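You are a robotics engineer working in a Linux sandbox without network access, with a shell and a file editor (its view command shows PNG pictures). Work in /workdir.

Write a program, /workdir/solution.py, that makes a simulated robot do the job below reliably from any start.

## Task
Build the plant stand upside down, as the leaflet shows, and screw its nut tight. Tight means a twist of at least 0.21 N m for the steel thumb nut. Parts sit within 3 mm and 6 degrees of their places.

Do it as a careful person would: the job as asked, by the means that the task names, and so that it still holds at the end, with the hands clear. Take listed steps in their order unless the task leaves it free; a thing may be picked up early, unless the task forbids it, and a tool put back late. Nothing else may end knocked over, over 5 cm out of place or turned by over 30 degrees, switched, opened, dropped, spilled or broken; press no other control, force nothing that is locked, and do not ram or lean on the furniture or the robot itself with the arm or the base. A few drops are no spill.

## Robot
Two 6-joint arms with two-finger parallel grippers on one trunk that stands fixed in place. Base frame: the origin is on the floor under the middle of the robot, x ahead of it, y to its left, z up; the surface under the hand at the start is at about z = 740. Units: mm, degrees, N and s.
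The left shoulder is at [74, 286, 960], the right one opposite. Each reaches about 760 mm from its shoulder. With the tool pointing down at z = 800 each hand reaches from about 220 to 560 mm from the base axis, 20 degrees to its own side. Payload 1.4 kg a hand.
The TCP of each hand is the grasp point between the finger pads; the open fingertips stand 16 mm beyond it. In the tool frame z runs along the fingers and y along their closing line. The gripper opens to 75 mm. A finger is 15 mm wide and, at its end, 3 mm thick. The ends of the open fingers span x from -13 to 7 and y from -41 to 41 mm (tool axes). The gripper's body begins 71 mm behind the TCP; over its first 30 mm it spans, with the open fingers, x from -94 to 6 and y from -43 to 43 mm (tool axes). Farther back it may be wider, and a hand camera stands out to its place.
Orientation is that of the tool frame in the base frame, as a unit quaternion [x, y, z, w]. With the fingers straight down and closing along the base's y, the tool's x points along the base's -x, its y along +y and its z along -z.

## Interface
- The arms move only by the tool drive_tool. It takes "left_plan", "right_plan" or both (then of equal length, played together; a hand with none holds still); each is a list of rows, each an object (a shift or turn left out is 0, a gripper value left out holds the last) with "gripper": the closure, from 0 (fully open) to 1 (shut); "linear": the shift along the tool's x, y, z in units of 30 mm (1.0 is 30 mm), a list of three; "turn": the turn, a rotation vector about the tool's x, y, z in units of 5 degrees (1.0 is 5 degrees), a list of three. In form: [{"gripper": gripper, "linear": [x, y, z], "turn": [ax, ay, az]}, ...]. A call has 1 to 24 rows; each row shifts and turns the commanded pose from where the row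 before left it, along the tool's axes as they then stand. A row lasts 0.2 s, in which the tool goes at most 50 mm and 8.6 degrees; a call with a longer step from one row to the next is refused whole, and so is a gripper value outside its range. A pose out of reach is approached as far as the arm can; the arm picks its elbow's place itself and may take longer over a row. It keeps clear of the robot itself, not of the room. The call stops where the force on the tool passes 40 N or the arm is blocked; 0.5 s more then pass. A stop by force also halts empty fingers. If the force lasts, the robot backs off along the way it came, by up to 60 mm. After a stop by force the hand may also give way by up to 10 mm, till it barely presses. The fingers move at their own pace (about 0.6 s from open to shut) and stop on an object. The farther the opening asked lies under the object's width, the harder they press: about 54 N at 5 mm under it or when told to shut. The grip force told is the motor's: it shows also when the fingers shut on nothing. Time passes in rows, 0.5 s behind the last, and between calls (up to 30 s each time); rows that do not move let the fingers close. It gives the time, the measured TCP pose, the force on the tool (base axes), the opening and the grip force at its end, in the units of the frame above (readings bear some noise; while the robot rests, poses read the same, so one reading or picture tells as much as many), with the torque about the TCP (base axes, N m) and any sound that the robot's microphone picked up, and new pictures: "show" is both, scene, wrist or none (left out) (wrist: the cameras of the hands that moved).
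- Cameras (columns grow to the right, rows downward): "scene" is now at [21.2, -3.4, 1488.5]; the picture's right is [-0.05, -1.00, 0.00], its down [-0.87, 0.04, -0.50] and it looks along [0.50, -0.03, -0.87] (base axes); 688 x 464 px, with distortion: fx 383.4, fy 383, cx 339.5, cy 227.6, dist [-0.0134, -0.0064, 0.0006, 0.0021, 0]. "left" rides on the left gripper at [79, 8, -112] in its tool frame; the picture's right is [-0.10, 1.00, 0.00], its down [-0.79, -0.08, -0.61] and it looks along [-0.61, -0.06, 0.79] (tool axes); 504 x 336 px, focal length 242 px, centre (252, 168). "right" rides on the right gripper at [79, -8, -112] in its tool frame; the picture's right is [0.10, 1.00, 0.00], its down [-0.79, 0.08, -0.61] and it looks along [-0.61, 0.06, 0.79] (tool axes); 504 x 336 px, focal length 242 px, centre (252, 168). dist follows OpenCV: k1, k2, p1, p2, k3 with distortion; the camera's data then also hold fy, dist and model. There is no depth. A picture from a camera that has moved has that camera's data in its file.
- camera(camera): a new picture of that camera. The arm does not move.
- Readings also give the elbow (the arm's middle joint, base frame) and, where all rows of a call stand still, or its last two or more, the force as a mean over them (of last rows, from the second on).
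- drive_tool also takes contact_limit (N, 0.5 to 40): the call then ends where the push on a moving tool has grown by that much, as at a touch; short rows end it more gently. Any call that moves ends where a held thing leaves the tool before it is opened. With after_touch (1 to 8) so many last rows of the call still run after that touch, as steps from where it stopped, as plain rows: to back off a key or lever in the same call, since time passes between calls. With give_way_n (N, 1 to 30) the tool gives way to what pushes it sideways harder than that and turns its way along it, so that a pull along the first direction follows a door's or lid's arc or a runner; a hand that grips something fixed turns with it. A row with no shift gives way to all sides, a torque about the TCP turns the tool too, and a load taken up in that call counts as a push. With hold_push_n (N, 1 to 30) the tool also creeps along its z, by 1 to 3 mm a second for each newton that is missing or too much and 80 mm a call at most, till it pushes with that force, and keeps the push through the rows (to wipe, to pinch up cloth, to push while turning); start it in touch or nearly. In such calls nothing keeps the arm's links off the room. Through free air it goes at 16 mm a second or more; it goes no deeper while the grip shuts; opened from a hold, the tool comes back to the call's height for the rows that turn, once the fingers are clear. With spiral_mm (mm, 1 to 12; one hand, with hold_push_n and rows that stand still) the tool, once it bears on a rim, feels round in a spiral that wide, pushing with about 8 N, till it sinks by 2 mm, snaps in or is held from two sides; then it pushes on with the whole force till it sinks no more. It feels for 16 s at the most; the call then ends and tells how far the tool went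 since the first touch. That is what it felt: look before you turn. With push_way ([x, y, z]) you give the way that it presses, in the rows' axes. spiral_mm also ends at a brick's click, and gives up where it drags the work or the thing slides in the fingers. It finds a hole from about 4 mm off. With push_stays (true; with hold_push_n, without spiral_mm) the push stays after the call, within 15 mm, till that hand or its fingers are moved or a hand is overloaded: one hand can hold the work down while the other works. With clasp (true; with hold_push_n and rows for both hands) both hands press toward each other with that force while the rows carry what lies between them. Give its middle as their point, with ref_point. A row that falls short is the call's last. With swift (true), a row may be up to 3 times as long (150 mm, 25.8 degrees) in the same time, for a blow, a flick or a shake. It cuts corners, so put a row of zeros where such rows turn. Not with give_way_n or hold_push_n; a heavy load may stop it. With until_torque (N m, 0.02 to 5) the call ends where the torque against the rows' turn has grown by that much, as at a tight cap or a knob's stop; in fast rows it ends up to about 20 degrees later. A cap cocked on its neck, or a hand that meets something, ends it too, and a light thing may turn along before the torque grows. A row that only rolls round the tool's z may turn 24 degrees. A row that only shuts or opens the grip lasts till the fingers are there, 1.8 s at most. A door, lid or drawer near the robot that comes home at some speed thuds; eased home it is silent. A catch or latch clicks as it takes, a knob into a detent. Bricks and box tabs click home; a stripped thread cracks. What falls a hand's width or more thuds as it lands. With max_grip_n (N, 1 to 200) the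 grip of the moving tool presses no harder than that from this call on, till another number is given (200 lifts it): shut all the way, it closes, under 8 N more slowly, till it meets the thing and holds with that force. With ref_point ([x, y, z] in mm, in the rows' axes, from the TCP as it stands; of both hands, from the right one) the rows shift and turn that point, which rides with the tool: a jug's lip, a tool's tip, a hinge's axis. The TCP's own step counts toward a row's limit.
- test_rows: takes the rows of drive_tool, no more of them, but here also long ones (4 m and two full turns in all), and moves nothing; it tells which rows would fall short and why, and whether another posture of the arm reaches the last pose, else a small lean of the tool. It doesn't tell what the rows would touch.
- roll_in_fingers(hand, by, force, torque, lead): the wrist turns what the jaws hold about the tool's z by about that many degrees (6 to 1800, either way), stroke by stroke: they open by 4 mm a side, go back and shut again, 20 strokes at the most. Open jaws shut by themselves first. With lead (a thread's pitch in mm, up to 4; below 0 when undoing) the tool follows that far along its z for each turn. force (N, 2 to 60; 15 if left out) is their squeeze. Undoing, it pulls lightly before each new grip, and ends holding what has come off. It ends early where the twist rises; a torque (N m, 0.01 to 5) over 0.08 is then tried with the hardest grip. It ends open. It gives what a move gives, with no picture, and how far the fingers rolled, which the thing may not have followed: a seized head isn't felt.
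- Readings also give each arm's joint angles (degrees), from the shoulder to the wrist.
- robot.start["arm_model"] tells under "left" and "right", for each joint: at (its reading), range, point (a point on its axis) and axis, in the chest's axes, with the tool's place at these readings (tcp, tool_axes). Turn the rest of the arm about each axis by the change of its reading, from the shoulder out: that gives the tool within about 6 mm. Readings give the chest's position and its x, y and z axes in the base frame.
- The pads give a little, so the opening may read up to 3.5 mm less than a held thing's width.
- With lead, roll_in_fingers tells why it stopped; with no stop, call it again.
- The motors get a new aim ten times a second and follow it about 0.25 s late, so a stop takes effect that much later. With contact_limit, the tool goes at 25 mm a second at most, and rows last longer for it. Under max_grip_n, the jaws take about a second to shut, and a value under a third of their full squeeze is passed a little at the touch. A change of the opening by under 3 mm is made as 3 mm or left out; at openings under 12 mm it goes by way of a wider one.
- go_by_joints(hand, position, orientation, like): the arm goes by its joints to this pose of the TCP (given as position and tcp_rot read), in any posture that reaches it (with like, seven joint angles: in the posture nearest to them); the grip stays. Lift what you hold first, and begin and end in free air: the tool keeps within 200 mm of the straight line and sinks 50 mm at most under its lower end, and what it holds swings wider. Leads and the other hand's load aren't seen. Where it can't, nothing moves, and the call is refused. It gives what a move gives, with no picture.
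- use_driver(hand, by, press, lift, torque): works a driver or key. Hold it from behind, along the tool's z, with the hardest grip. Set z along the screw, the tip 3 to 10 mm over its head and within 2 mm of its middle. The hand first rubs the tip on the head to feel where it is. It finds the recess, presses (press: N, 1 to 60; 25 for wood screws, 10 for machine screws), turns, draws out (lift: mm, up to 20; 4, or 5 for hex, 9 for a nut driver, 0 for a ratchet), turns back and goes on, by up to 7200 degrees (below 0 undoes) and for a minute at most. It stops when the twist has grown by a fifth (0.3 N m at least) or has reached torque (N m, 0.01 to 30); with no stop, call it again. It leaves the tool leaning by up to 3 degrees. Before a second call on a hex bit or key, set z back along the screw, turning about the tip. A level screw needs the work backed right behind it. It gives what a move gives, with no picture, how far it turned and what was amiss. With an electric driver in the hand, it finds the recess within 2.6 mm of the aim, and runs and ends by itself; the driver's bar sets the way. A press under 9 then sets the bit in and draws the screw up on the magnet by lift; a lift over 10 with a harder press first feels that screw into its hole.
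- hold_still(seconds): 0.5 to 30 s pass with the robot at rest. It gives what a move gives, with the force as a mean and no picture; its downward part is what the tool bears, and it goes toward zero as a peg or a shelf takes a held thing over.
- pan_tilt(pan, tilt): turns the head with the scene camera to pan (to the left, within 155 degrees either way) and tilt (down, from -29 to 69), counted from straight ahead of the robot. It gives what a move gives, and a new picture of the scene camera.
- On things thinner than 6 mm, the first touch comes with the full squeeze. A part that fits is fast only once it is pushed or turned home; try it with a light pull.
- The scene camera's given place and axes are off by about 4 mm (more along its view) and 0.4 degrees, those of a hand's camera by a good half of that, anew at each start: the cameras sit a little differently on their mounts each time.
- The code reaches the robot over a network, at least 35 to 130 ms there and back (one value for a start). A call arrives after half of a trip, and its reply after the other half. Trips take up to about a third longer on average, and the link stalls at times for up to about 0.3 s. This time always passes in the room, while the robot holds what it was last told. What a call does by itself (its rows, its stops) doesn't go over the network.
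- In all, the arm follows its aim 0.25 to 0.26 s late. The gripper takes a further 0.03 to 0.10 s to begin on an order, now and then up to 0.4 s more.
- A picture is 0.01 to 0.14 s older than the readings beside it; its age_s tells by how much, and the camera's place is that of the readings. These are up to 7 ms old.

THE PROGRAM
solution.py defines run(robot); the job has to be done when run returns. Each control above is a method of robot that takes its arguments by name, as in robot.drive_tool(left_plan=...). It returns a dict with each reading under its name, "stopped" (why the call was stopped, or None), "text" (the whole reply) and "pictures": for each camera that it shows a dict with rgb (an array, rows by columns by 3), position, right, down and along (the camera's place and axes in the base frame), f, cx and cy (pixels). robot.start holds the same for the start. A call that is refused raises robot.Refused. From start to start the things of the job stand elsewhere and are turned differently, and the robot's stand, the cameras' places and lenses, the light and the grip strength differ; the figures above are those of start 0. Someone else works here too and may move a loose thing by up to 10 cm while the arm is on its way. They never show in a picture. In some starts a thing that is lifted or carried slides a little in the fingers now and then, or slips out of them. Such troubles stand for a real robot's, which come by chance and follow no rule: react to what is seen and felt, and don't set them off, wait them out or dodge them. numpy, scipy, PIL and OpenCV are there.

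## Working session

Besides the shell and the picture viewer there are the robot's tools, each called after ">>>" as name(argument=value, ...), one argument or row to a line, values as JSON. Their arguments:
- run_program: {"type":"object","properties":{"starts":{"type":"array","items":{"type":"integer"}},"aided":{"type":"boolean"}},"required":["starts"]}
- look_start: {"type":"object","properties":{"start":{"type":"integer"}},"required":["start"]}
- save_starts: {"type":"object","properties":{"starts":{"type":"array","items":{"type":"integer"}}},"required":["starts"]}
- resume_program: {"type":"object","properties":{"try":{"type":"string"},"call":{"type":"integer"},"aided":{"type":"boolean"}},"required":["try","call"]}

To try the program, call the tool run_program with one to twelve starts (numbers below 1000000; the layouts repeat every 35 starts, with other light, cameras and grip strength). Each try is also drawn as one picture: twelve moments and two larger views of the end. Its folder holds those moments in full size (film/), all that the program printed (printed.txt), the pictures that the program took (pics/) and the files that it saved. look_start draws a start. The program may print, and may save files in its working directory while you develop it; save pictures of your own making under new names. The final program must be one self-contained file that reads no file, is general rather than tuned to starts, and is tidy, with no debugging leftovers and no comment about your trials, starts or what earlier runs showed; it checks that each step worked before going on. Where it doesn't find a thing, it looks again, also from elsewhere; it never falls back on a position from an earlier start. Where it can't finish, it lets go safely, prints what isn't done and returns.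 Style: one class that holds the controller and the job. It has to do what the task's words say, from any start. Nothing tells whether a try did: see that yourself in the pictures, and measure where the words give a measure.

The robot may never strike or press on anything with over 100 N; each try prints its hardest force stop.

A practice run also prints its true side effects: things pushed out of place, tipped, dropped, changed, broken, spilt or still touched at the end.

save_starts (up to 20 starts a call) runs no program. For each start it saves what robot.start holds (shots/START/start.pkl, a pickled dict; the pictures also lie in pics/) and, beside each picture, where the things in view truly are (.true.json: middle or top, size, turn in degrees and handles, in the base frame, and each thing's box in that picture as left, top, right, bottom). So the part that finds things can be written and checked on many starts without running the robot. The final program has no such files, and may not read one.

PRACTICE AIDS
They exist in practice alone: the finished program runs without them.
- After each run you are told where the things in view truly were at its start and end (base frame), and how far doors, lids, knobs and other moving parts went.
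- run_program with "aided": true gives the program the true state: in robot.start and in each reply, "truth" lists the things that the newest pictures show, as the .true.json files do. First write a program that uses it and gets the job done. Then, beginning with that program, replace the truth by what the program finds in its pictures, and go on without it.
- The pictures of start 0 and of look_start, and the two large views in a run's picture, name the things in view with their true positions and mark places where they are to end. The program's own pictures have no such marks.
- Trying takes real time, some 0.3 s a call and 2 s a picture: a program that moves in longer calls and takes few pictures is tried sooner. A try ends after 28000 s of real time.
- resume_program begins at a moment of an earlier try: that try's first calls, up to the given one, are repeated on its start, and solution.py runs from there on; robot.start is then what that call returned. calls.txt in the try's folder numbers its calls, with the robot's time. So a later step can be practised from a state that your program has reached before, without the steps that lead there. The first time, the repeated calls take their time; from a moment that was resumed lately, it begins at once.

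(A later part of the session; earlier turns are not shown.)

```bash
cd /workdir; cat p/30_vision.py p/35_colour.py p/37_grasps.py
```

```text
# ---------------------------------------------------------------- edges in pictures

def project(picture, points):
    """The pixels of points given in the camera's axes."""
    xy = points[..., :2] / np.maximum(points[..., 2:], 1e-3)
    if 'dist' in picture:
        k1, k2, p1, p2, k3 = picture['dist']
        a, b, r = xy[..., 0], xy[..., 1], np.minimum((xy ** 2).sum(-1), 2.0)
        gain = 1 + r * (k1 + r * (k2 + r * k3))
        xy = np.stack([a * gain + 2 * p1 * a * b + p2 * (r + 2 * a * a),
                       b * gain + p1 * (r + 2 * b * b) + 2 * p2 * a * b], -1)
    return xy * [picture['f'], picture.get('fy', picture['f'])] + [picture['cx'] - 0.5, picture['cy'] - 0.5]


def ray(picture, pixel):
    """The direction of a pixel in the camera's axes."""
    direction = UP.copy()
    for _ in range(6):
        direction[:2] += (pixel - project(picture, direction)) / picture['f']
    return unit(direction)


def in_picture(picture, pixels, border=2):
    rows, columns = picture['rgb'].shape[:2]
    return (pixels > border).all(-1) & (pixels < [columns - 1 - border, rows - 1 - border]).all(-1)


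def hidden(points, faces, slack=0.6):
    """Which points lie behind one of the triangles, all in the camera's axes."""
    if not len(points):
        return np.zeros(0, bool)
    seen = points[:, :2] / points[:, 2:]
    flat = faces[..., :2] / np.maximum(faces[..., 2:], 1e-3)
    faces = faces[(flat.max(1) > seen.min(0)).all(1) & (flat.min(1) < seen.max(0)).all(1)]
    sides = np.stack([np.cross(faces[:, i - 2], faces[:, i - 1]) for i in range(3)])
    volume = (sides[0] * faces[:, 0]).sum(1)
    sides = np.float32(sides[:, volume < -1e-6] / volume[volume < -1e-6, None])
    nearer = np.float32(points - slack * unit(points))
    a, b, c = (nearer @ side.T for side in sides)
    return ((a >= 0) & (b >= 0) & (c >= 0) & (a + b + c > 1)).any(1)


def outline(picture, mesh, T, screen, spacing=2.5):
    """Points on the visible edges of a mesh that stands at T before the camera, behind the triangles of screen."""
    edges, normals = apply(T, mesh['edges']), mesh['normals'] @ T[:3, :3].T
    middle, run = edges.mean(1), edges[:, 1] - edges[:, 0]
    facing = -(normals * unit(middle)[:, None]).sum(2)
    border = facing.prod(1) < 0
    crease = (normals.prod(1).sum(1) < 0.8) & (facing.max(1) > 0.12)
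    steps = np.linalg.norm(np.cross(run, middle), axis=1) / np.maximum((middle ** 2).sum(1), 3600)
    steps *= picture['f'] / spacing
    count = np.maximum(np.round(steps), 1).astype(int) * ((border | crease) & (steps > 0.05))
    edge = np.repeat(np.arange(len(edges)), count)
    share = (np.arange(len(edge)) - (np.cumsum(count) - count)[edge] + 0.5) / count[edge]
    points = edges[edge, 0] + run[edge] * share[:, None]
    keep = (points[:, 2] > 20) & in_picture(picture, project(picture, points))
    keep[keep] = ~hidden(points[keep], np.concatenate([screen, apply(T, mesh['faces'])]))
    edge, points = edge[keep], points[keep]
    pixels = project(picture, points)
    across = unit(project(picture, points + 1e-3 * run[edge]) - pixels)[:, ::-1] * [1, -1]
    outward = project(picture, points + 1e-2 * normals[edge].sum(1)) - pixels
    across *= np.where((across * outward).sum(1) < 0, -1, 1)[:, None]
    nudges = [apply(T @ motion(1e-5 * step) @ inv(T), points) for step in np.eye(6)]
    slopes = ((project(picture, np.array(nudges)) - pixels) * across).sum(2).T / 1e-5
    return {'pixels': pixels, 'across': across, 'slopes': slopes, 'border': border[edge],
            'weight': np.minimum(steps[edge] / count[edge], 1)}


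def edges_near(picture, line, reach, count):
    """The strongest edges across each point of an outline: their offsets, strengths and signs."""
    if 'smooth' not in picture:
        picture['smooth'] = cv2.GaussianBlur(np.float32(picture['rgb']), (0, 0), 0.6)
    offsets = np.arange(-reach - 1, reach + 1.01, 0.5)
    along = line['across'][:, ::-1] * [-1, 1]
    colours = 0
    for aside in (-1, 0, 1):
        at = np.float32((line['pixels'] + aside * along)[:, None] + offsets[:, None] * line['across'][:, None])
        colours += cv2.remap(picture['smooth'], at, None, cv2.INTER_CUBIC, borderMode=cv2.BORDER_REPLICATE) / 3
    change = colours[:, 2:] - colours[:, :-2]
    size = np.linalg.norm(change, axis=2)
    peaks = size[:, 1:-1] * (size[:, 1:-1] >= size[:, :-2]) * (size[:, 1:-1] > size[:, 2:])
    row, best = np.arange(len(size))[:, None], np.argsort(-peaks, 1)[:, :count]
    before, at_peak, after = size[row, best], size[row, best + 1], size[row, best + 2]
    finer = np.clip(0.25 * (before - after) / np.minimum(before - 2 * at_peak + after, -1e-6), -0.25, 0.25)
    return offsets[best + 2] + finer, peaks[row, best], np.tanh(change[row, best + 1].sum(2) / 30)


def sharpness(strength):
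    return strength ** 2 / (strength ** 2 + 64)


def coarse_step(picture, line, mean, covariance, rng, count=500):
    """The twist, within its spread, that lays the most of an outline on edges. Found by sampling."""
    slopes, weight = line['slopes'], line['weight']
    root = np.linalg.cholesky(covariance + 1e-14 * np.eye(6))
    power, axes = np.linalg.eigh((slopes @ root).T * weight @ (slopes @ root) / weight.sum())
    basis, scale = root @ axes[:, power > 0.05], np.sqrt(power[power > 0.05])
    width = np.sqrt(power.sum())
    reach = int(min(3 * width + 2 + np.abs(slopes @ mean).mean(), 26))
    offset, strength, _ = edges_near(picture, line, reach, 6)
    steps = np.arange(-reach - 8, reach + 8.01, 0.5, dtype=np.float32)
    effect, start = np.float32(slopes @ basis).T, np.float32(slopes @ mean - steps[0])
    tries = rng.normal(size=(4 * count, len(scale)))
    tries[0] = 0
    for blur in np.geomspace(np.clip(width / 3, 0.9, 3.5), 0.9, 6):
        table = (sharpness(strength)[..., None] * np.exp(-(steps - offset[..., None]) ** 2 / (2 * blur ** 2))).max(1)
        cells = np.clip(((np.float32(tries) @ effect + start) * 2 + 0.5).astype(np.int32), 0, len(steps) - 1)
        score = 0.3 * table[np.arange(len(table)), cells] @ weight - 0.5 * (tries ** 2).sum(1)
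        best = tries[np.argsort(-score)[:30]]
        jitter = rng.normal(size=(count, len(scale))) * np.minimum(blur / scale / np.sqrt(len(scale)), 0.6)
        tries = np.r_[best, best[rng.integers(30, size=count)] + jitter]
    return mean + basis @ best[0]


def fit_outline(picture, mesh, expected, covariance, screen, rng, spacing=2.5):
    """Fits a mesh to a picture, from its expected pose before the camera. None if too little of it shows.

    Gives the pose, what the picture alone tells about the twist to it (as information matrix and vector),
    the share of the outline that lies on edges, and the outline's length in points.
    """
    T, prior = expected, inv(covariance + 1e-14 * np.eye(6))
    for stage in range(4):
        line = outline(picture, mesh, T, screen, spacing)
        slopes, weight, back = line['slopes'], line['weight'], twist(inv(T) @ expected)
        if weight.sum() < 6:
            return None
        width = np.sqrt(weight @ ((slopes @ covariance) * slopes).sum(1) / weight.sum())
        if stage < 2 and width * 0.25 ** stage > 0.9:
            T = T @ motion(coarse_step(picture, line, np.zeros(6), covariance * 0.0625 ** stage, rng))
            continue
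        offsets, strengths, signs = edges_near(picture, line, 3, 3)
        rows, step = np.arange(len(weight)), np.zeros(10)
        design = np.c_[slopes, line['across'], line['border'], np.zeros(len(rows))]
        for tolerance in (1.1, 0.9, 0.7, 0.6, 0.6):
            miss = offsets - (design @ step)[:, None]
            liking = np.minimum(strengths, 40) * (strengths > 4) * np.exp(-miss ** 2 / (2 * tolerance ** 2))
            pick = liking.argmax(1)
            trust = weight * liking[rows, pick] / (liking.sum(1) + 6)
            trust *= 4 / (1 + trust.sum() / 200)
            design[:, 9] = signs[rows, pick]
            # The last four unknowns take up errors that the whole outline shares: shift, swelling and glare.
            matrix = design.T * trust @ design + np.diag(np.r_[np.zeros(6), 70, 70, 60, 40])
            vector = design.T * trust @ offsets[rows, pick]
            step = np.linalg.solve(matrix + np.pad(prior, (0, 4)), vector + np.pad(prior @ back, (0, 4)))
        T = T @ motion(step[:6])
        if np.abs(slopes @ step[:6]).max() < 0.8:
            break
    shared = matrix[:6, 6:] @ inv(matrix[6:, 6:])
    information = matrix[:6, :6] - shared @ matrix[6:, :6]
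    on_edge = (sharpness(strengths) * np.exp(-(offsets - (design @ step)[:, None]) ** 2 / 1.3)).max(1)
    return {'pose': T, 'information': information, 'vector': vector[:6] - shared @ vector[6:] - information @ back,
            'support': weight @ on_edge / weight.sum(), 'length': weight.sum(),
            'surprise': (step[:6] - back) @ prior @ (step[:6] - back)}


def evidence(fit):
    """How strongly a fit speaks for its pose."""
    return max(fit['length'] * (fit['support'] - 0.35), 0) if fit else 0


# ---------------------------------------------------------------- colours and resting poses

def colour_features(rgb):
    """Red over green, blue over green and brightness, as logarithms."""
    red, green, blue = np.moveaxis(np.log(np.float32(rgb) + 8), -1, 0)
    return np.stack([red - green, blue - green, green], -1)


def ramp(value, zero, one):
    return np.clip((value - zero) / (one - zero), 0, 1)


def sample(image, pixels):
    return image[np.round(pixels[..., 1]).astype(int), np.round(pixels[..., 0]).astype(int)]


def tint_map(kind, picture, board_colour, pixels_per_mm):
    """How well each pixel's colour, taken relative to the board's, suits a kind of part: 0 to 1."""
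    features = colour_features(cv2.GaussianBlur(picture['rgb'], (0, 0), 0.6))
    red, blue, light = np.moveaxis(features - board_colour, -1, 0)
    if kind in ('top', 'pillar'):
        return ramp(red - 0.12 * np.clip(-light, -0.5, 0), 0.33, 0.45) * ramp(light, -1.5, -0.9) * ramp(blue, -0.7, -0.5)
    if kind == 'leg':
        return ramp(red, 0.15, 0.27) * ramp(light, -0.2, -0.6)
    window = 2 * int(pixels_per_mm * {'cleat': 80, 'plate': 70, 'nut': 36}[kind]) + 1
    ground = colour_features(cv2.medianBlur(picture['rgb'], min(window, 151)))
    odd = ramp(np.linalg.norm((features - ground) * [1, 1, 0.22], axis=-1), 0.05, 0.13) * ramp(red, 0.03, 0.09)
    if kind == 'cleat':
        return odd * ramp(red, 0.42, 0.32) * ramp(light, -0.1, 0.3) * ramp(blue, -0.45, -0.3)
    if kind == 'plate':
        return odd * np.maximum(ramp(blue + 0.8 * red, 0.05, -0.1), 0.75 * ramp(light, 0.3, 0.55))
    return odd * ramp(red, 0.34, 0.26) * ramp(blue, -0.22, -0.12)


def cover(picture, solids):
    """A mask of the pixels that solids, given in the camera's axes, cover."""
    image = np.zeros(picture['rgb'].shape[:2], np.uint8)
    for solid in solids:
        points = corners(solid).reshape(-1, 3)
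        points = points[points[:, 2] > 15]
        if len(points) > 2:
            hull = cv2.convexHull(np.int32(np.clip(project(picture, points), -3000, 3000) * 16))
            cv2.fillConvexPoly(image, hull, 1, shift=4)
    return image


def overlap(mask, tint, free, reach):
    """Slides a silhouette by up to reach pixels to where it holds the most tint and has the least around it."""
    u, v, width, height = cv2.boundingRect(mask)
    if min(width, height) < 3:
        return 0, np.zeros(2)
    band = max(min(width, height) // 7, 2)
    inside = np.float32(np.pad(mask[v:v + height, u:u + width], band))
    around = cv2.dilate(inside, np.ones((2 * band + 1, 2 * band + 1))) - inside
    tint, free = (np.float32(np.pad(image, band + reach)[v:v + height + 2 * (band + reach),
                                                         u:u + width + 2 * (band + reach)]) for image in (tint, free))

    def mean(template):
        shown = cv2.matchTemplate(free, template, cv2.TM_CCORR)
        return cv2.matchTemplate(tint, template, cv2.TM_CCORR) / np.maximum(shown, 0.6 * template.sum())

    score = mean(inside) - mean(around)
    row, column = np.unravel_index(score.argmax(), score.shape)
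    return score[row, column], np.array([column, row]) - reach


def padded(picture, border):
    """A picture with a black border."""
    return {**picture, 'rgb': np.pad(picture['rgb'], ((border, border), (border, border), (0, 0))),
            'cx': picture['cx'] + border, 'cy': picture['cy'] + border}


def halved(picture):
    """A picture at half its size."""
    small = {key: picture[key] / 2 for key in ('f', 'fy', 'cx', 'cy') if key in picture}
    return {**small, 'rgb': cv2.resize(picture['rgb'], None, fx=0.5, fy=0.5, interpolation=cv2.INTER_AREA)}


# How each part can rest: its pose on a flat surface, and the turn after which its silhouette repeats.
RESTS = {
    'top': [(np.eye(4), 0)],
    'cleat': [(np.eye(4), 180), (shift(0, 9, 22) @ rx(90), 180)],
    'pillar': [(np.eye(4), 0), (shift(-70, 0, 18.6) @ ry(86.3), 360), (shift(z=127) @ rx(180), 0)],
    'leg': [(shift(-35, 45, 7) @ rx(90), 360), (shift(-35, -45, 7) @ rx(-90), 360)],
    'plate': [(np.eye(4), 0), (shift(z=12) @ rx(180), 0)],
    'nut': [(np.eye(4), 0), (shift(-8.5, 0, 14.85) @ ry(90), 180)],
}
# The turn about its own axis after which a part with a round silhouette looks the same again.
SPIN = {'top': 180, 'pillar': 90}
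MIDDLE = {kind: points.mean(0) for kind, points in SKIN.items()}


def supported(kind, local, eye):
    """The ways a part seen from eye at this pose on the board's plane may lie: on the board, beside it or across
    its edge. Each comes with the spread of its height and tilt."""
    middle = apply(local, MIDDLE[kind])
    axis = np.argmax(np.abs(middle[:2]) - [160, 400])
    outward = np.eye(3)[axis] * np.sign(middle[axis])
    edge, lower = outward * (160, 400)[axis], shift(z=-BOARD_THICKNESS)
    points = apply(local, SKIN[kind])
    foot = (points[points[:, 2] < BOARD_THICKNESS] - edge) @ outward
    lean = np.arcsin(BOARD_THICKNESS / max(foot.max(), 18))
    tipped = shift(*edge) @ motion(np.r_[0, 0, 0, np.cross(UP, outward) * lean]) @ shift(*-edge)
    ways = []
    for change in (np.eye(4), lower, tipped):
        now = apply(change, middle)
        sight = eye + (middle - eye) * (now[2] - eye[2]) / (middle[2] - eye[2])
        beyond, moved = (sight - edge) @ outward, foot + (sight - middle) @ outward
        if change is lower:
            possible = moved.min() > -7
        elif change is tipped:
            possible = beyond > -7 and moved.min() < 4
        else:
            possible = beyond < 7
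        if possible:
            ways.append((shift(*(sight - now)) @ change @ local, change is tipped))
    unsure = len(ways) > 1 or tilt(local) > 20
    return [(pose, 5 if unsure or leans else 0.3, np.degrees(lean) / 3 if leans else 3 if unsure else 0.25)
            for pose, leans in ways]


# ---------------------------------------------------------------- grasps and seats

def pinch(x, lowest, bearing, lean):
    """Tool poses on a part: the pads' ends are centred over x, the lowest corner of a fingertip is at a height,
    and the fingers lean toward a bearing, with the camera behind them."""
    angle = np.radians(lean)
    drop = 6 * np.cos(angle) + np.maximum(7 * np.sin(angle), -9 * np.sin(angle))
    return shift(x, 0, lowest + drop) @ rz(bearing) @ ry(-lean) @ DOWN @ shift(z=-10)


def grasps_of(kind):
    """The ways to hold a kind of part: tool poses in its frame, the widths held, and what each way costs."""
    around = np.arange(0, 360, 15)
    if kind == 'top':
        bearing, lean = grid(around, np.arange(0, 51, 10))
        return pinch(0, 150, bearing, lean), np.full(len(lean), 7.6), lean / 60
    if kind == 'cleat':
        x, bearing, lean = grid(np.arange(-54, 55, 6), [0, 180], np.arange(-30, 46, 5))
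        return pinch(x, 3, bearing, lean), np.full(len(x), 44), np.abs(x) / 25 + np.abs(lean) / 60
    if kind == 'pillar':
        bearing, lean = grid(np.arange(0, 360, 45), np.arange(0, 111, 5))
        tools = shift(z=101) @ rz(bearing) @ ry(-lean) @ DOWN @ shift(3, 0, -4)
        return tools, np.where(bearing % 90, 51, 48), np.abs(lean - 35) / 50
    if kind == 'leg':
        x, depth, lean = grid([19, 23, 27, 32, 37], [38, 33, 28, 23], [10, 14, 18, 22, 26, 30])
        by_faces = pinch(x, np.interp(x, *np.transpose(LEG_UPPER)) - depth, 0, lean)
        costs = (38 - depth) / 25 + ramp(x, 28, 48) + np.abs(lean - 18) / 20
        side, bearing, lean = grid([90, -90], [0, 180], np.arange(-30, 61, 10))
        by_edges = shift(15, 0, 21.3) @ ry(-7) @ rx(side) @ pinch(0, -4.5, bearing, lean)
        return (np.r_[by_faces, by_edges], np.r_[np.full(len(x), 14), np.full(len(side), 36.5)],
                np.r_[costs, 4 + np.abs(lean) / 60])
    bearing, lean = grid(around, np.arange(0, 46, 5))
    if kind == 'plate':
        return pinch(0, 4, bearing, lean), np.full(len(lean), 20.9), lean / 25
    return pinch(0, 3.5, bearing, lean), np.full(len(lean), 29.6), lean / 30


GRASPS = {kind: grasps_of(kind) for kind in RESTS}
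ROUND = ('top', 'plate', 'nut')

# Where each part belongs: on which part, in which poses, and how far above these it first meets the stand.
SEATS = {
    'cleat': ('top', shift(z=15.8) @ rz(np.array([0, 180])), ROD_TIP - 15.8),
    'pillar': ('top', shift(z=17.9) @ rz(np.arange(0, 360, 90)), ROD_TIP - 17.9),
    'leg': ('pillar', rz(np.arange(0, 360, 90)) @ shift(25.0, 0, 87.2), 39.8),
    'plate': ('top', shift(z=144.9) @ rz(np.arange(0, 360, 15)), ROD_TIP - 144.9),
    'nut': ('top', shift(z=164.4) @ rz(np.arange(0, 360, 15)), ROD_TIP - 164.4),
}
NUT_HOME = shift(z=156.9)  # The nut's seat is where its thread begins; from there it is screwed down to here.
TWIST = 0.34  # N m: what the nut is tightened to, with room for the reading's error


def backed_off(tools, mm):
    """Tool poses drawn back from a grasp, half along the fingers and half upward."""
    return shift(*np.moveaxis(mm * unit(UP - tools[..., :3, 2]), -1, 0)) @ tools


def opening_for(kind, width):
    return min(width + (20 if kind == 'leg' else 26), FULL_OPENING)


GATES = {kind: 13.2 if kind == 'cleat' else depth for kind, (_, _, depth) in SEATS.items()}
WATCHED = {'cleat': [(48, 0, 18), (-48, 0, 18), (0, 0, 18)], 'pillar': [(0, 0, 0), (0, 0, 25), (0, 0, -10)],
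           'leg': [(-6, 0, 0), (-6, 0, 30), (-24, 0, 0), (30, 0, 15)], 'plate': [(0, 0, 0), (0, 0, -20)],
           'nut': [(0, 0, 0), (0, 0, -10)]}
EASY = {'cleat': 3.0, 'pillar': 1.3, 'leg': 1.5, 'plate': 1.6, 'nut': 1.2}


def level(T):
    return shift(T[0, 3], T[1, 3]) @ rz(heading(T))
```

```bash
cd /workdir; cat p/40_state.py p/50_seeing.py
```

```text
# ---------------------------------------------------------------- the robot at work

# What the readings may be off by: joint offsets, sag, play and wander in degrees; bases and mounts as twists.
ARM_ERRORS = {
    'offset': np.diag(np.square([1, 1.5, 1.5, 3, 3, 3])),
    'sag': np.diag(np.square([0, 1, 1, 1, 0, 0])),
    'play': np.diag(np.square([0.03, 0, 0, 0, 0.05, 0.05])),
    'wander': np.diag(np.square([0.07, 0.05, 0.07, 0.12, 0.12, 0.12])),
    'base': spread(8, 0.8),
    'mount': spread((1.5, 1.5, 3), 0.25),
}
BOARD_HEIGHT = 752.0


class StandBuilder:
    """Knows where the hands and the parts are, moves the arms, and builds the stand."""

    def __init__(self, robot):
        self.robot = robot
        self.reply = robot.start
        self.rng = np.random.default_rng(0)
        priors = {(hand, error): prior for hand in SIDE for error, prior in ARM_ERRORS.items()}
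        priors['scene', 'mount'] = spread((3, 3, 6), 0.4)
        priors.update({name: np.zeros((6, 6)) for name in ['board', *HOLDERS, *PARTS]})
        self.slot = {key: slice(6 * i, 6 * i + 6) for i, key in enumerate(priors)}
        self.errors = np.zeros(6 * len(priors))
        self.covariance = np.zeros((len(self.errors), len(self.errors)))
        for key, prior in priors.items():
            self.covariance[self.slot[key], self.slot[key]] = prior
        self.parent, self.local = {}, {}
        self.seen, self.missed = set(), set()
        self.board_colour = {}
        self.head = camera_reading(robot.start['pictures']['scene'])
        self.aim = {hand: tool_reading(self.reply, hand) for hand in SIDE}
        self.joints = {hand: joints_for(hand, self.aim[hand]) for hand in SIDE}
        self.wanted = dict(self.joints)
        self.slack = {hand: np.zeros(6) for hand in SIDE}
        self.way = {hand: np.zeros(6) for hand in SIDE}
        self.trim = {hand: np.zeros(6) for hand in SIDE}
        self.closure = {hand: 0.0 for hand in SIDE}
        self.width = {hand: 0.0 for hand in SIDE}
        self.finger_looks = {hand: 0 for hand in SIDE}
        self.unreached = {hand: [] for hand in SIDE}
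        self.fitted = []

    # ------------------------------------------------------------ where things are

    def error(self, owner, what):
        return self.errors[self.slot[owner, what]]

    def base(self, hand):
        """Carries the arm's frames from where its joints put them to where they truly are."""
        return shoulder(hand) @ motion(self.error(hand, 'base')) @ inv(shoulder(hand))

    def joint_error(self, hand, q):
        return self.error(hand, 'offset') + self.error(hand, 'wander') + self.error(hand, 'sag') * levers(hand, q)

    def true_joints(self, hand):
        q = self.joints[hand]
        return q + self.joint_error(hand, q) - (JOINT_PLAY + self.error(hand, 'play')) * self.slack[hand]

    def joints_to(self, hand, T):
        """The joint readings at which the tool truly stands at T."""
        q = joints_for(hand, inv(self.base(hand)) @ T)
        return q - self.joint_error(hand, q - self.joint_error(hand, q))

    def pose(self, name):
        """The true pose of a hand's tool or of a thing."""
        if name in SIDE:
            return self.base(name) @ links(name, self.true_joints(name))[6]
        return np.eye(4) if name is None else self.pose(self.parent[name]) @ self.local[name]

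    def eye(self, camera):
        """The true pose of a camera."""
        read = self.pose(camera) @ MOUNT[camera] if camera in SIDE else self.head
        return read @ motion(self.error(camera, 'mount'))

    def slopes(self, name):
        """How the filter's unknowns move a hand or a thing, as a twist in base axes."""
        result = np.zeros((6, len(self.errors)))
        if name in SIDE:
            joint = adjoint(self.base(name)) @ screws(name, self.true_joints(name))
            for what, part in (('offset', joint), ('wander', joint), ('play', -joint * self.slack[name]),
                               ('sag', joint * levers(name, self.joints[name])), ('base', adjoint(shoulder(name)))):
                result[:, self.slot[name, what]] = part
        elif name is not None:
            result = self.slopes(self.parent[name])
            result[:, self.slot[name]] += adjoint(self.pose(name))
        return result

    def eye_slopes(self, camera):
        result = self.slopes(camera if camera in SIDE else None)
        result[:, self.slot[camera, 'mount']] += adjoint(self.eye(camera))
        return result

    def relative_slopes(self, name, other_slopes):
        return adjoint(inv(self.pose(name))) @ (self.slopes(name) - other_slopes)

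    def fuse(self, slopes, information, vector):
        """Takes in a measurement of the twist slopes @ unknowns."""
        shared = self.covariance @ slopes.T
        gain = shared @ inv(np.eye(6) + information @ slopes @ shared)
        step = gain @ vector
        self.covariance -= gain @ information @ shared.T
        self.covariance = (self.covariance + self.covariance.T) / 2
        for name in self.local:
            self.local[name] = self.local[name] @ motion(step[self.slot[name]])
            step[self.slot[name]] = 0
        self.errors += step

    def put(self, name, parent, local, covariance):
        """Starts anew with a thing at a pose on its parent. The covariance is along the parent's axes."""
        self.parent[name], self.local[name] = parent, local
        at = self.slot[name]
        self.covariance[at, :] = self.covariance[:, at] = 0
        self.covariance[at, at] = turned(local, covariance)
        self.missed.discard(name)

    def attach(self, name, parent):
        """Lets a thing ride with another parent from where it is now."""
        change = np.eye(len(self.errors))
        change[self.slot[name]] = self.relative_slopes(name, self.slopes(parent))
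        self.covariance = change @ self.covariance @ change.T
        self.local[name] = inv(self.pose(parent)) @ self.pose(name)
        self.parent[name] = parent

    def leeway(self, name, mm, degrees, about=None):
        """The covariance of a thing moving by this much, along and about the axes of a pose (upright at itself)."""
        T = self.pose(name)
        carry = adjoint(inv(T) @ (shift(*T[:3, 3]) if about is None else about))
        return carry @ spread(mm, degrees) @ carry.T

    def loosen(self, name, mm, degrees, about=None):
        self.covariance[self.slot[name], self.slot[name]] += self.leeway(name, mm, degrees, about)

    def constrain(self, name, other, wanted, mm, degrees):
        """Takes in that a thing or a tool stands at a pose on another, within a spread along its own axes."""
        information = inv(spread(mm, degrees))
        miss = twist(inv(self.pose(name)) @ self.pose(other) @ wanted)
        self.fuse(self.relative_slopes(name, self.slopes(other)), information, information @ miss)

    def riders(self, carrier):
        """A hand or a thing, followed by all that rides on it."""
        return [carrier] + [rider for name in self.parent if self.parent[name] == carrier for rider in self.riders(name)]

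    def held(self, hand):
        return next((name for name in self.parent if self.parent[name] == hand), None)

    def opening(self, hand):
        return self.reply[hand + '_finger_gap']

    def solids(self, names):
        return [solid for name in names for solid in moved_solids(self.pose(name), SOLIDS[kind_of(name)])]

    def whole(self, name):
        """One mesh of a thing and all that rides on it, in its axes."""
        return join(MESH[kind_of(name)], *[placed(self.local[rider], self.whole(rider))
                                           for rider in self.parent if self.parent[rider] == name])

    def arm_solids(self, hand, q=None):
        """An arm with its hand, without the fingers: as it stands, or at other joint readings."""
        true = self.true_joints(hand) if q is None else q + self.joint_error(hand, q)
        frames = self.base(hand) @ np.array(links(hand, true))
        solids = [moved_solids(frames[i], [solid])[0] for i, solid in enumerate(ARM_SOLIDS)]
        return solids + moved_solids(frames[6], [PALM, MOTOR, STALK, lens_solid(hand)])

    def load(self, hand):
        """The weight of what a hand carries, and where its middle is in the tool's axes."""
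        names = self.riders(hand)[1:]
        if not names:
            return 0.0, np.zeros(3)
        weights = [WEIGHT[kind_of(name)] for name in names]
        middles = [apply(inv(self.pose(hand)) @ self.pose(name), MIDDLE[kind_of(name)]) for name in names]
        return sum(weights), np.average(middles, 0, weights)

    # ------------------------------------------------------------ seeing

    def snap(self, camera):
        return self.note(camera, self.robot.camera(camera=camera)['pictures'][camera])

    def note(self, camera, picture):
        """Takes over the readings that come with a picture."""
        if camera in SIDE:
            self.joints[camera] = joints_for(camera, camera_reading(picture) @ inv(MOUNT[camera]))
        else:
            self.head = camera_reading(picture)
        return {**picture, 'camera': camera}

    def robot_faces(self, camera):
        """The triangles of the robot that can stand in a camera's way."""
        faces = [] if camera in SIDE else [faces_of(TRUNK[:1])]
        for hand in SIDE:
            faces.append(apply(self.pose(hand), fingers_mesh(self.opening(hand), FINGER_BULK)['faces']))
            faces.append(faces_of(moved_solids(self.pose(hand), [PALM]) if hand == camera else self.arm_solids(hand)))
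        return np.concatenate(faces)

    def screen(self, picture, leave_out):
        """The triangles of everything but some things, in a camera's axes."""
        if 'robot' not in picture:
            picture['robot'] = apply(inv(self.eye(picture['camera'])), self.robot_faces(picture['camera']))
        view = inv(self.eye(picture['camera']))
        faces = np.concatenate([picture['robot']] + [apply(view @ self.pose(other), MESH[kind_of(other)]['faces'])
                                                     for other in self.local if other not in [*leave_out, 'board']])
        return faces[faces[..., 2].min(1) > 5]

    def fit(self, picture, name, leeway=0):
        """Fits a thing's outline near where it is expected."""
        slopes = self.relative_slopes(name, self.eye_slopes(picture['camera']))
        return fit_outline(picture, MESH[kind_of(name)], inv(self.eye(picture['camera'])) @ self.pose(name),
                           slopes @ self.covariance @ slopes.T + leeway, self.screen(picture, [name]), self.rng,
                           6 if name == 'board' else 2.5)

    def mishap(self, name):
        """How far a part may have slid or been pushed without notice."""
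        parent = self.parent[name]
        if parent in SIDE:
            return self.leeway(name, (3, 0.3, 3.5), (0.8, 7, 0.8), self.pose(parent))
        if parent == 'board':
            return self.leeway(name, (5, 5, 0.2), (0.3, 0.3, 5))
        return self.leeway(name, (1.5, 1.5, 4), (1.5, 1.5, 2))

    def slid(self, picture, name, expected):
        """Tries ways in which a held part may have slid. If one fits clearly better, the part is taken to sit so."""
        tool, before = self.pose(self.parent[name]), self.local[name]
        downward = unit(-tool[2, :3] * [1, 0, 1])
        best = (1.15 * evidence(expected) + 4, before)
        for mm, angle in zip(*grid([0, 6, 12, 18, 24], [0, -12, 12])):
            self.local[name] = shift(*mm * downward) @ shift(z=8) @ ry(angle) @ shift(z=-8) @ before
            fit = self.fit(picture, name, self.mishap(name))
            if evidence(fit) > best[0] and fit['support'] > 0.55 and fit['length'] > 30:
                best = (evidence(fit), inv(tool) @ self.eye(picture['camera']) @ fit['pose'])
        self.local[name] = best[1]
        if best[1] is not before:
            self.covariance[self.slot[name], self.slot[name]] += self.mishap(name)
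        return best[1] is not before

    def measure(self, picture, name):
        """Takes in what a picture shows of a thing, or notes that it is not where it should show."""
        fit = self.fit(picture, name)
        if self.parent[name] in SIDE and self.slid(picture, name, fit):
            fit = self.fit(picture, name)
        if fit is None or fit['length'] < 12:
            return
        if name in PARTS and fit['length'] > 40 and (fit['support'] < 0.55 or fit['surprise'] > 25):
            wider = self.fit(picture, name, self.mishap(name))
            if wider and wider['support'] > max(0.52, fit['support'] + (0.1 if fit['surprise'] < 25 else -0.02)):
                self.covariance[self.slot[name], self.slot[name]] += self.mishap(name)
                fit = wider
        if fit['support'] > 0.42 and fit['surprise'] < 40:
            self.fuse(self.relative_slopes(name, self.eye_slopes(picture['camera'])), fit['information'], fit['vector'])
            self.seen.add(name)
            self.missed.discard(name)
        elif fit['length'] > 30:
            self.missed.add(name)

    def measure_fingers(self, picture):
        """The open fingers show how the hand's camera sits on its mount."""
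        hand = picture['camera']
        mount = MOUNT[hand] @ motion(self.error(hand, 'mount'))
        slopes = np.zeros((6, len(self.errors)))
        slopes[:, self.slot[hand, 'mount']] = -adjoint(mount)
        fit = fit_outline(picture, fingers_mesh(self.opening(hand), FINGER), inv(mount),
                          slopes @ self.covariance @ slopes.T, apply(inv(mount), faces_of([PALM])), self.rng)
        if fit and fit['support'] > 0.55:
            self.fuse(slopes, fit['information'] / 6, fit['vector'] / 6)
            self.finger_looks[hand] += 1

    def orient(self, picture):
        """Finds roughly where a hand's camera points while that is too unsure to fit things one by one."""
        camera = picture['camera']
        slopes = self.relative_slopes('board', self.eye_slopes(camera))
        covariance = slopes @ self.covariance @ slopes.T
        if np.degrees(np.sqrt(np.trace(covariance[3:, 3:]))) < 1.0:
            return True
        view = inv(self.eye(camera))
        robot = apply(view, self.robot_faces(camera))
        fit = fit_outline(halved(picture), self.whole('board'), view @ self.pose('board'), covariance,
                          robot[robot[..., 2].min(1) > 5], self.rng, 3)
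        if fit is None or fit['length'] < 80 or fit['support'] < 0.45:
            return False
        self.fuse(slopes, fit['information'] / 40, fit['vector'] / 40)
        return True

    def take_in(self, picture, leave_out=()):
        """Measures everything that a picture shows: first what is fixed, then the rest by size."""
        camera = picture['camera']
        self.seen = set()
        if camera in SIDE:
            if self.finger_looks[camera] < 3 and self.opening(camera) > 70 and not self.held(camera):
                self.measure_fingers(picture)
            if not self.orient(picture):
                return picture
        for name in ['board', *HOLDERS, *PARTS]:
            if name in self.local and name not in leave_out:
                self.measure(picture, name)
        return picture

    def look(self, camera, leave_out=()):
        return self.take_in(self.snap(camera), leave_out)

    def find_board(self, picture):
        """Finds the green board in a picture of the scene camera, by sliding its shape over a top view."""
        cell = 8
        x, y = np.meshgrid(np.arange(-500, 1100, cell), np.arange(-1100, 1100, cell), indexing='ij')
        points = apply(inv(self.eye('scene')), np.stack([x, y, np.full(x.shape, BOARD_HEIGHT)], -1))
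        pixels = project(picture, points)
        shown = in_picture(picture, pixels) & (points[..., 2] > 100)
        red = sample(colour_features(picture['rgb'])[..., 0], pixels * shown[..., None])
        green = np.float32(ramp(red - np.median(red[shown]), -0.05, -0.15) - 0.3) * shown
        u, v = np.meshgrid(*[np.arange(-60, 61) * cell] * 2, indexing='ij')
        best = (0, None)
        for yaw in np.arange(-90, 90, 1.5):
            beyond = (np.abs(apply(rz(-yaw), np.stack([u, v, 0 * u], -1))[..., :2]) - [160, 400]).max(-1)
            score = cv2.matchTemplate(green, np.float32((beyond < 0) * 2.0 - (beyond < 35)), cv2.TM_CCORR)
            i, j = np.unravel_index(score.argmax(), score.shape)
            if score[i, j] > best[0]:
                best = (score[i, j], shift(x[i + 60, j + 60], y[i + 60, j + 60], BOARD_HEIGHT) @ rz(yaw))
        if best[0] < 500:
            return False
        self.put('board', None, best[1], spread((8, 12, 1.5), (0.1, 0.1, 1.2)))
        self.seen = set()
        self.measure(picture, 'board')
        for name, local in HOLDERS.items():
            self.put(name, 'board', local, spread((2, 2, 0.2), (0.1, 0.1, 0.4)))
        for leg in LEGS:
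            self.put(leg, 'rack', IN_RACK[leg], spread((0.8, 0.4, 0.5), (0.4, 0.8, 0.5)))
        return 'board' in self.seen

    def balance(self, picture):
        """The board's colour in a picture, against which the other colours are judged."""
        x, y = grid(np.arange(-150, 151, 12), np.arange(-390, 391, 12))
        points = apply(inv(self.eye(picture['camera'])) @ self.pose('board'), np.c_[x, y, 0 * x])
        points = points[(points[:, 2] > 20) & in_picture(picture, project(picture, points))]
        points = points[~hidden(points, self.screen(picture, []))]
        if len(points) > 40 or picture['camera'] not in self.board_colour:
            colours = sample(colour_features(picture['rgb']), project(picture, points))
            greenest = colours[np.argsort(colours[:, 0])[:len(colours) * 2 // 3]]
            self.board_colour[picture['camera']] = np.median(greenest, 0) if len(greenest) else np.zeros(3)
        return self.board_colour[picture['camera']]

    def candidates(self, picture, name):
        """Resting poses on the board whose silhouettes cover patches of a part's colour, with how well they do."""
        kind, camera = kind_of(name), picture['camera']
        eye = inv(self.pose('board')) @ self.eye(camera)
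        others = [other for other in self.local if other not in [*self.riders(name), 'board', *self.missed]]
        solids = self.solids(others) + [solid for hand in SIDE if hand != camera for solid in self.arm_solids(hand)]
        for hand in SIDE:
            solids += moved_solids(self.pose(hand), [PALM, *finger_solids(self.opening(hand))])
        free = 1 - cv2.dilate(cover(picture, moved_solids(inv(self.eye(camera)), solids)), np.ones((3, 3)))
        scale = picture['f'] / (1.15 * eye[2, 3])
        tint = np.float32(tint_map(kind, picture, self.balance(picture), scale) * free)
        picture, tint, free = padded(picture, 80), np.pad(tint, 80), np.pad(free, 80)
        size = scale * {'top': 170, 'cleat': 50, 'pillar': 45, 'leg': 30, 'plate': 55, 'nut': 26}[kind]
        patches = cv2.GaussianBlur(tint, (0, 0), size / 4)
        rows, columns = np.nonzero((patches == cv2.dilate(patches, np.ones((int(size), int(size))))) & (patches > 0.25))

        def ground(pixel, height):
            direction = eye[:3, :3] @ ray(picture, pixel)
            return eye[:3, 3] + direction * (height - eye[2, 3]) / min(direction[2], -0.01)

        spots = [np.array([u, v], float) for _, u, v in sorted(zip(-patches[rows, columns], columns, rows))]
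        places = np.array([ground(spot, MIDDLE[kind][2]) for spot in spots]).reshape(-1, 3)
        on_table = (distance(places, BACKDROP) > 0) & (np.abs(places[:, :2]) < [320, 680]).all(1)
        spots = np.array(spots)[on_table][:12 if kind == 'nut' else 5]
        found = []
        for spot in spots:
            for rest, period in RESTS[kind]:
                middle = apply(rest, MIDDLE[kind])
                tries = []
                for yaw in np.arange(0, max(period, 1), 12):
                    local = shift(*ground(spot, middle[2])[:2]) @ rz(yaw) @ shift(*-middle[:2]) @ rest
                    mask = cover(picture, moved_solids(inv(eye) @ local, SOLIDS[kind]))
                    score, offset = overlap(mask, tint, free, int(size * 0.7) + 2)
                    tries.append((score, shift(*(ground(spot + offset, middle[2]) - ground(spot, middle[2]))) @ local))
                found += sorted(tries, key=lambda item: -item[0])[:2]
        found = [item for item in found if item[0] > 0.2 and distance(apply(item[1], SKIN[kind]), BACKDROP).min() > -20]
        found = [(score, way) for score, flat in sorted(found, key=lambda item: -item[0])[:6]
                 for way in supported(kind, flat, eye[:3, 3])]
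        if self.parent.get(name) == 'board':
            mask = cover(picture, moved_solids(inv(eye) @ self.local[name], SOLIDS[kind]))
            found.append((overlap(mask, tint, free, 6)[0], (self.local[name], 2, 1.5)))
        return [item for item in found if item[0] > max(0.2, max(score for score, _ in found) - 0.25)]

    def spun(self, picture, mesh, spins, local, screen):
        """A part with a round silhouette, turned about its own axis so that its pins or slots lie on edges."""
        view = inv(self.eye(picture['camera'])) @ self.pose('board')

        def score(spin):
            line = outline(picture, mesh, view @ local @ rz(spin), screen)
            if not len(line['weight']):
                return 0
            offsets, strengths, _ = edges_near(picture, line, 2, 2)
            return line['weight'] @ ((sharpness(strengths) * np.exp(-offsets ** 2 / 2)).max(1) - 0.35)

        return local @ rz(max(spins, key=score))

    def find(self, picture, name):
        """Searches a whole picture for a loose part. If it shows, the part's place starts anew from there."""
        kind = kind_of(name)
        view = inv(self.eye(picture['camera'])) @ self.pose('board')
        riders = self.riders(name)
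        screen = self.screen(picture, [*riders, *self.missed])
        mesh = self.whole(name)
        period = 360 if set(riders[1:]) & set(LEGS) else SPIN.get(kind, 0)
        best = (0, None, None)
        for region, (local, height, lean) in self.candidates(picture, name):
            covariance = turned(inv(level(local)), spread((7 if kind == 'cleat' else 4, 4, height), (lean, lean, 7)))
            fit = fit_outline(picture, mesh, view @ local, turned(local, covariance), screen, self.rng)
            if fit and period:
                local = self.spun(picture, mesh, np.arange(0, period, 4), inv(view) @ fit['pose'], screen)
                covariance += turned(inv(local), spread(0, (0, 0, 4)))
                fit = fit_outline(picture, mesh, view @ local, turned(local, covariance), screen, self.rng)
            if fit and fit['length'] > 12 and fit['support'] > 0.42:
                score = region + 1.5 * fit['support'] - 0.3 * (tilt(local) > 50 and kind in ('cleat', 'plate', 'nut'))
                best = max(best, (score, inv(view) @ fit['pose'], covariance), key=lambda item: item[0])
        if best[0] < 1.15:
            return False
        self.put(name, 'board', *best[1:])
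        for other in riders:
            self.measure(picture, other)
        return name in self.seen
```

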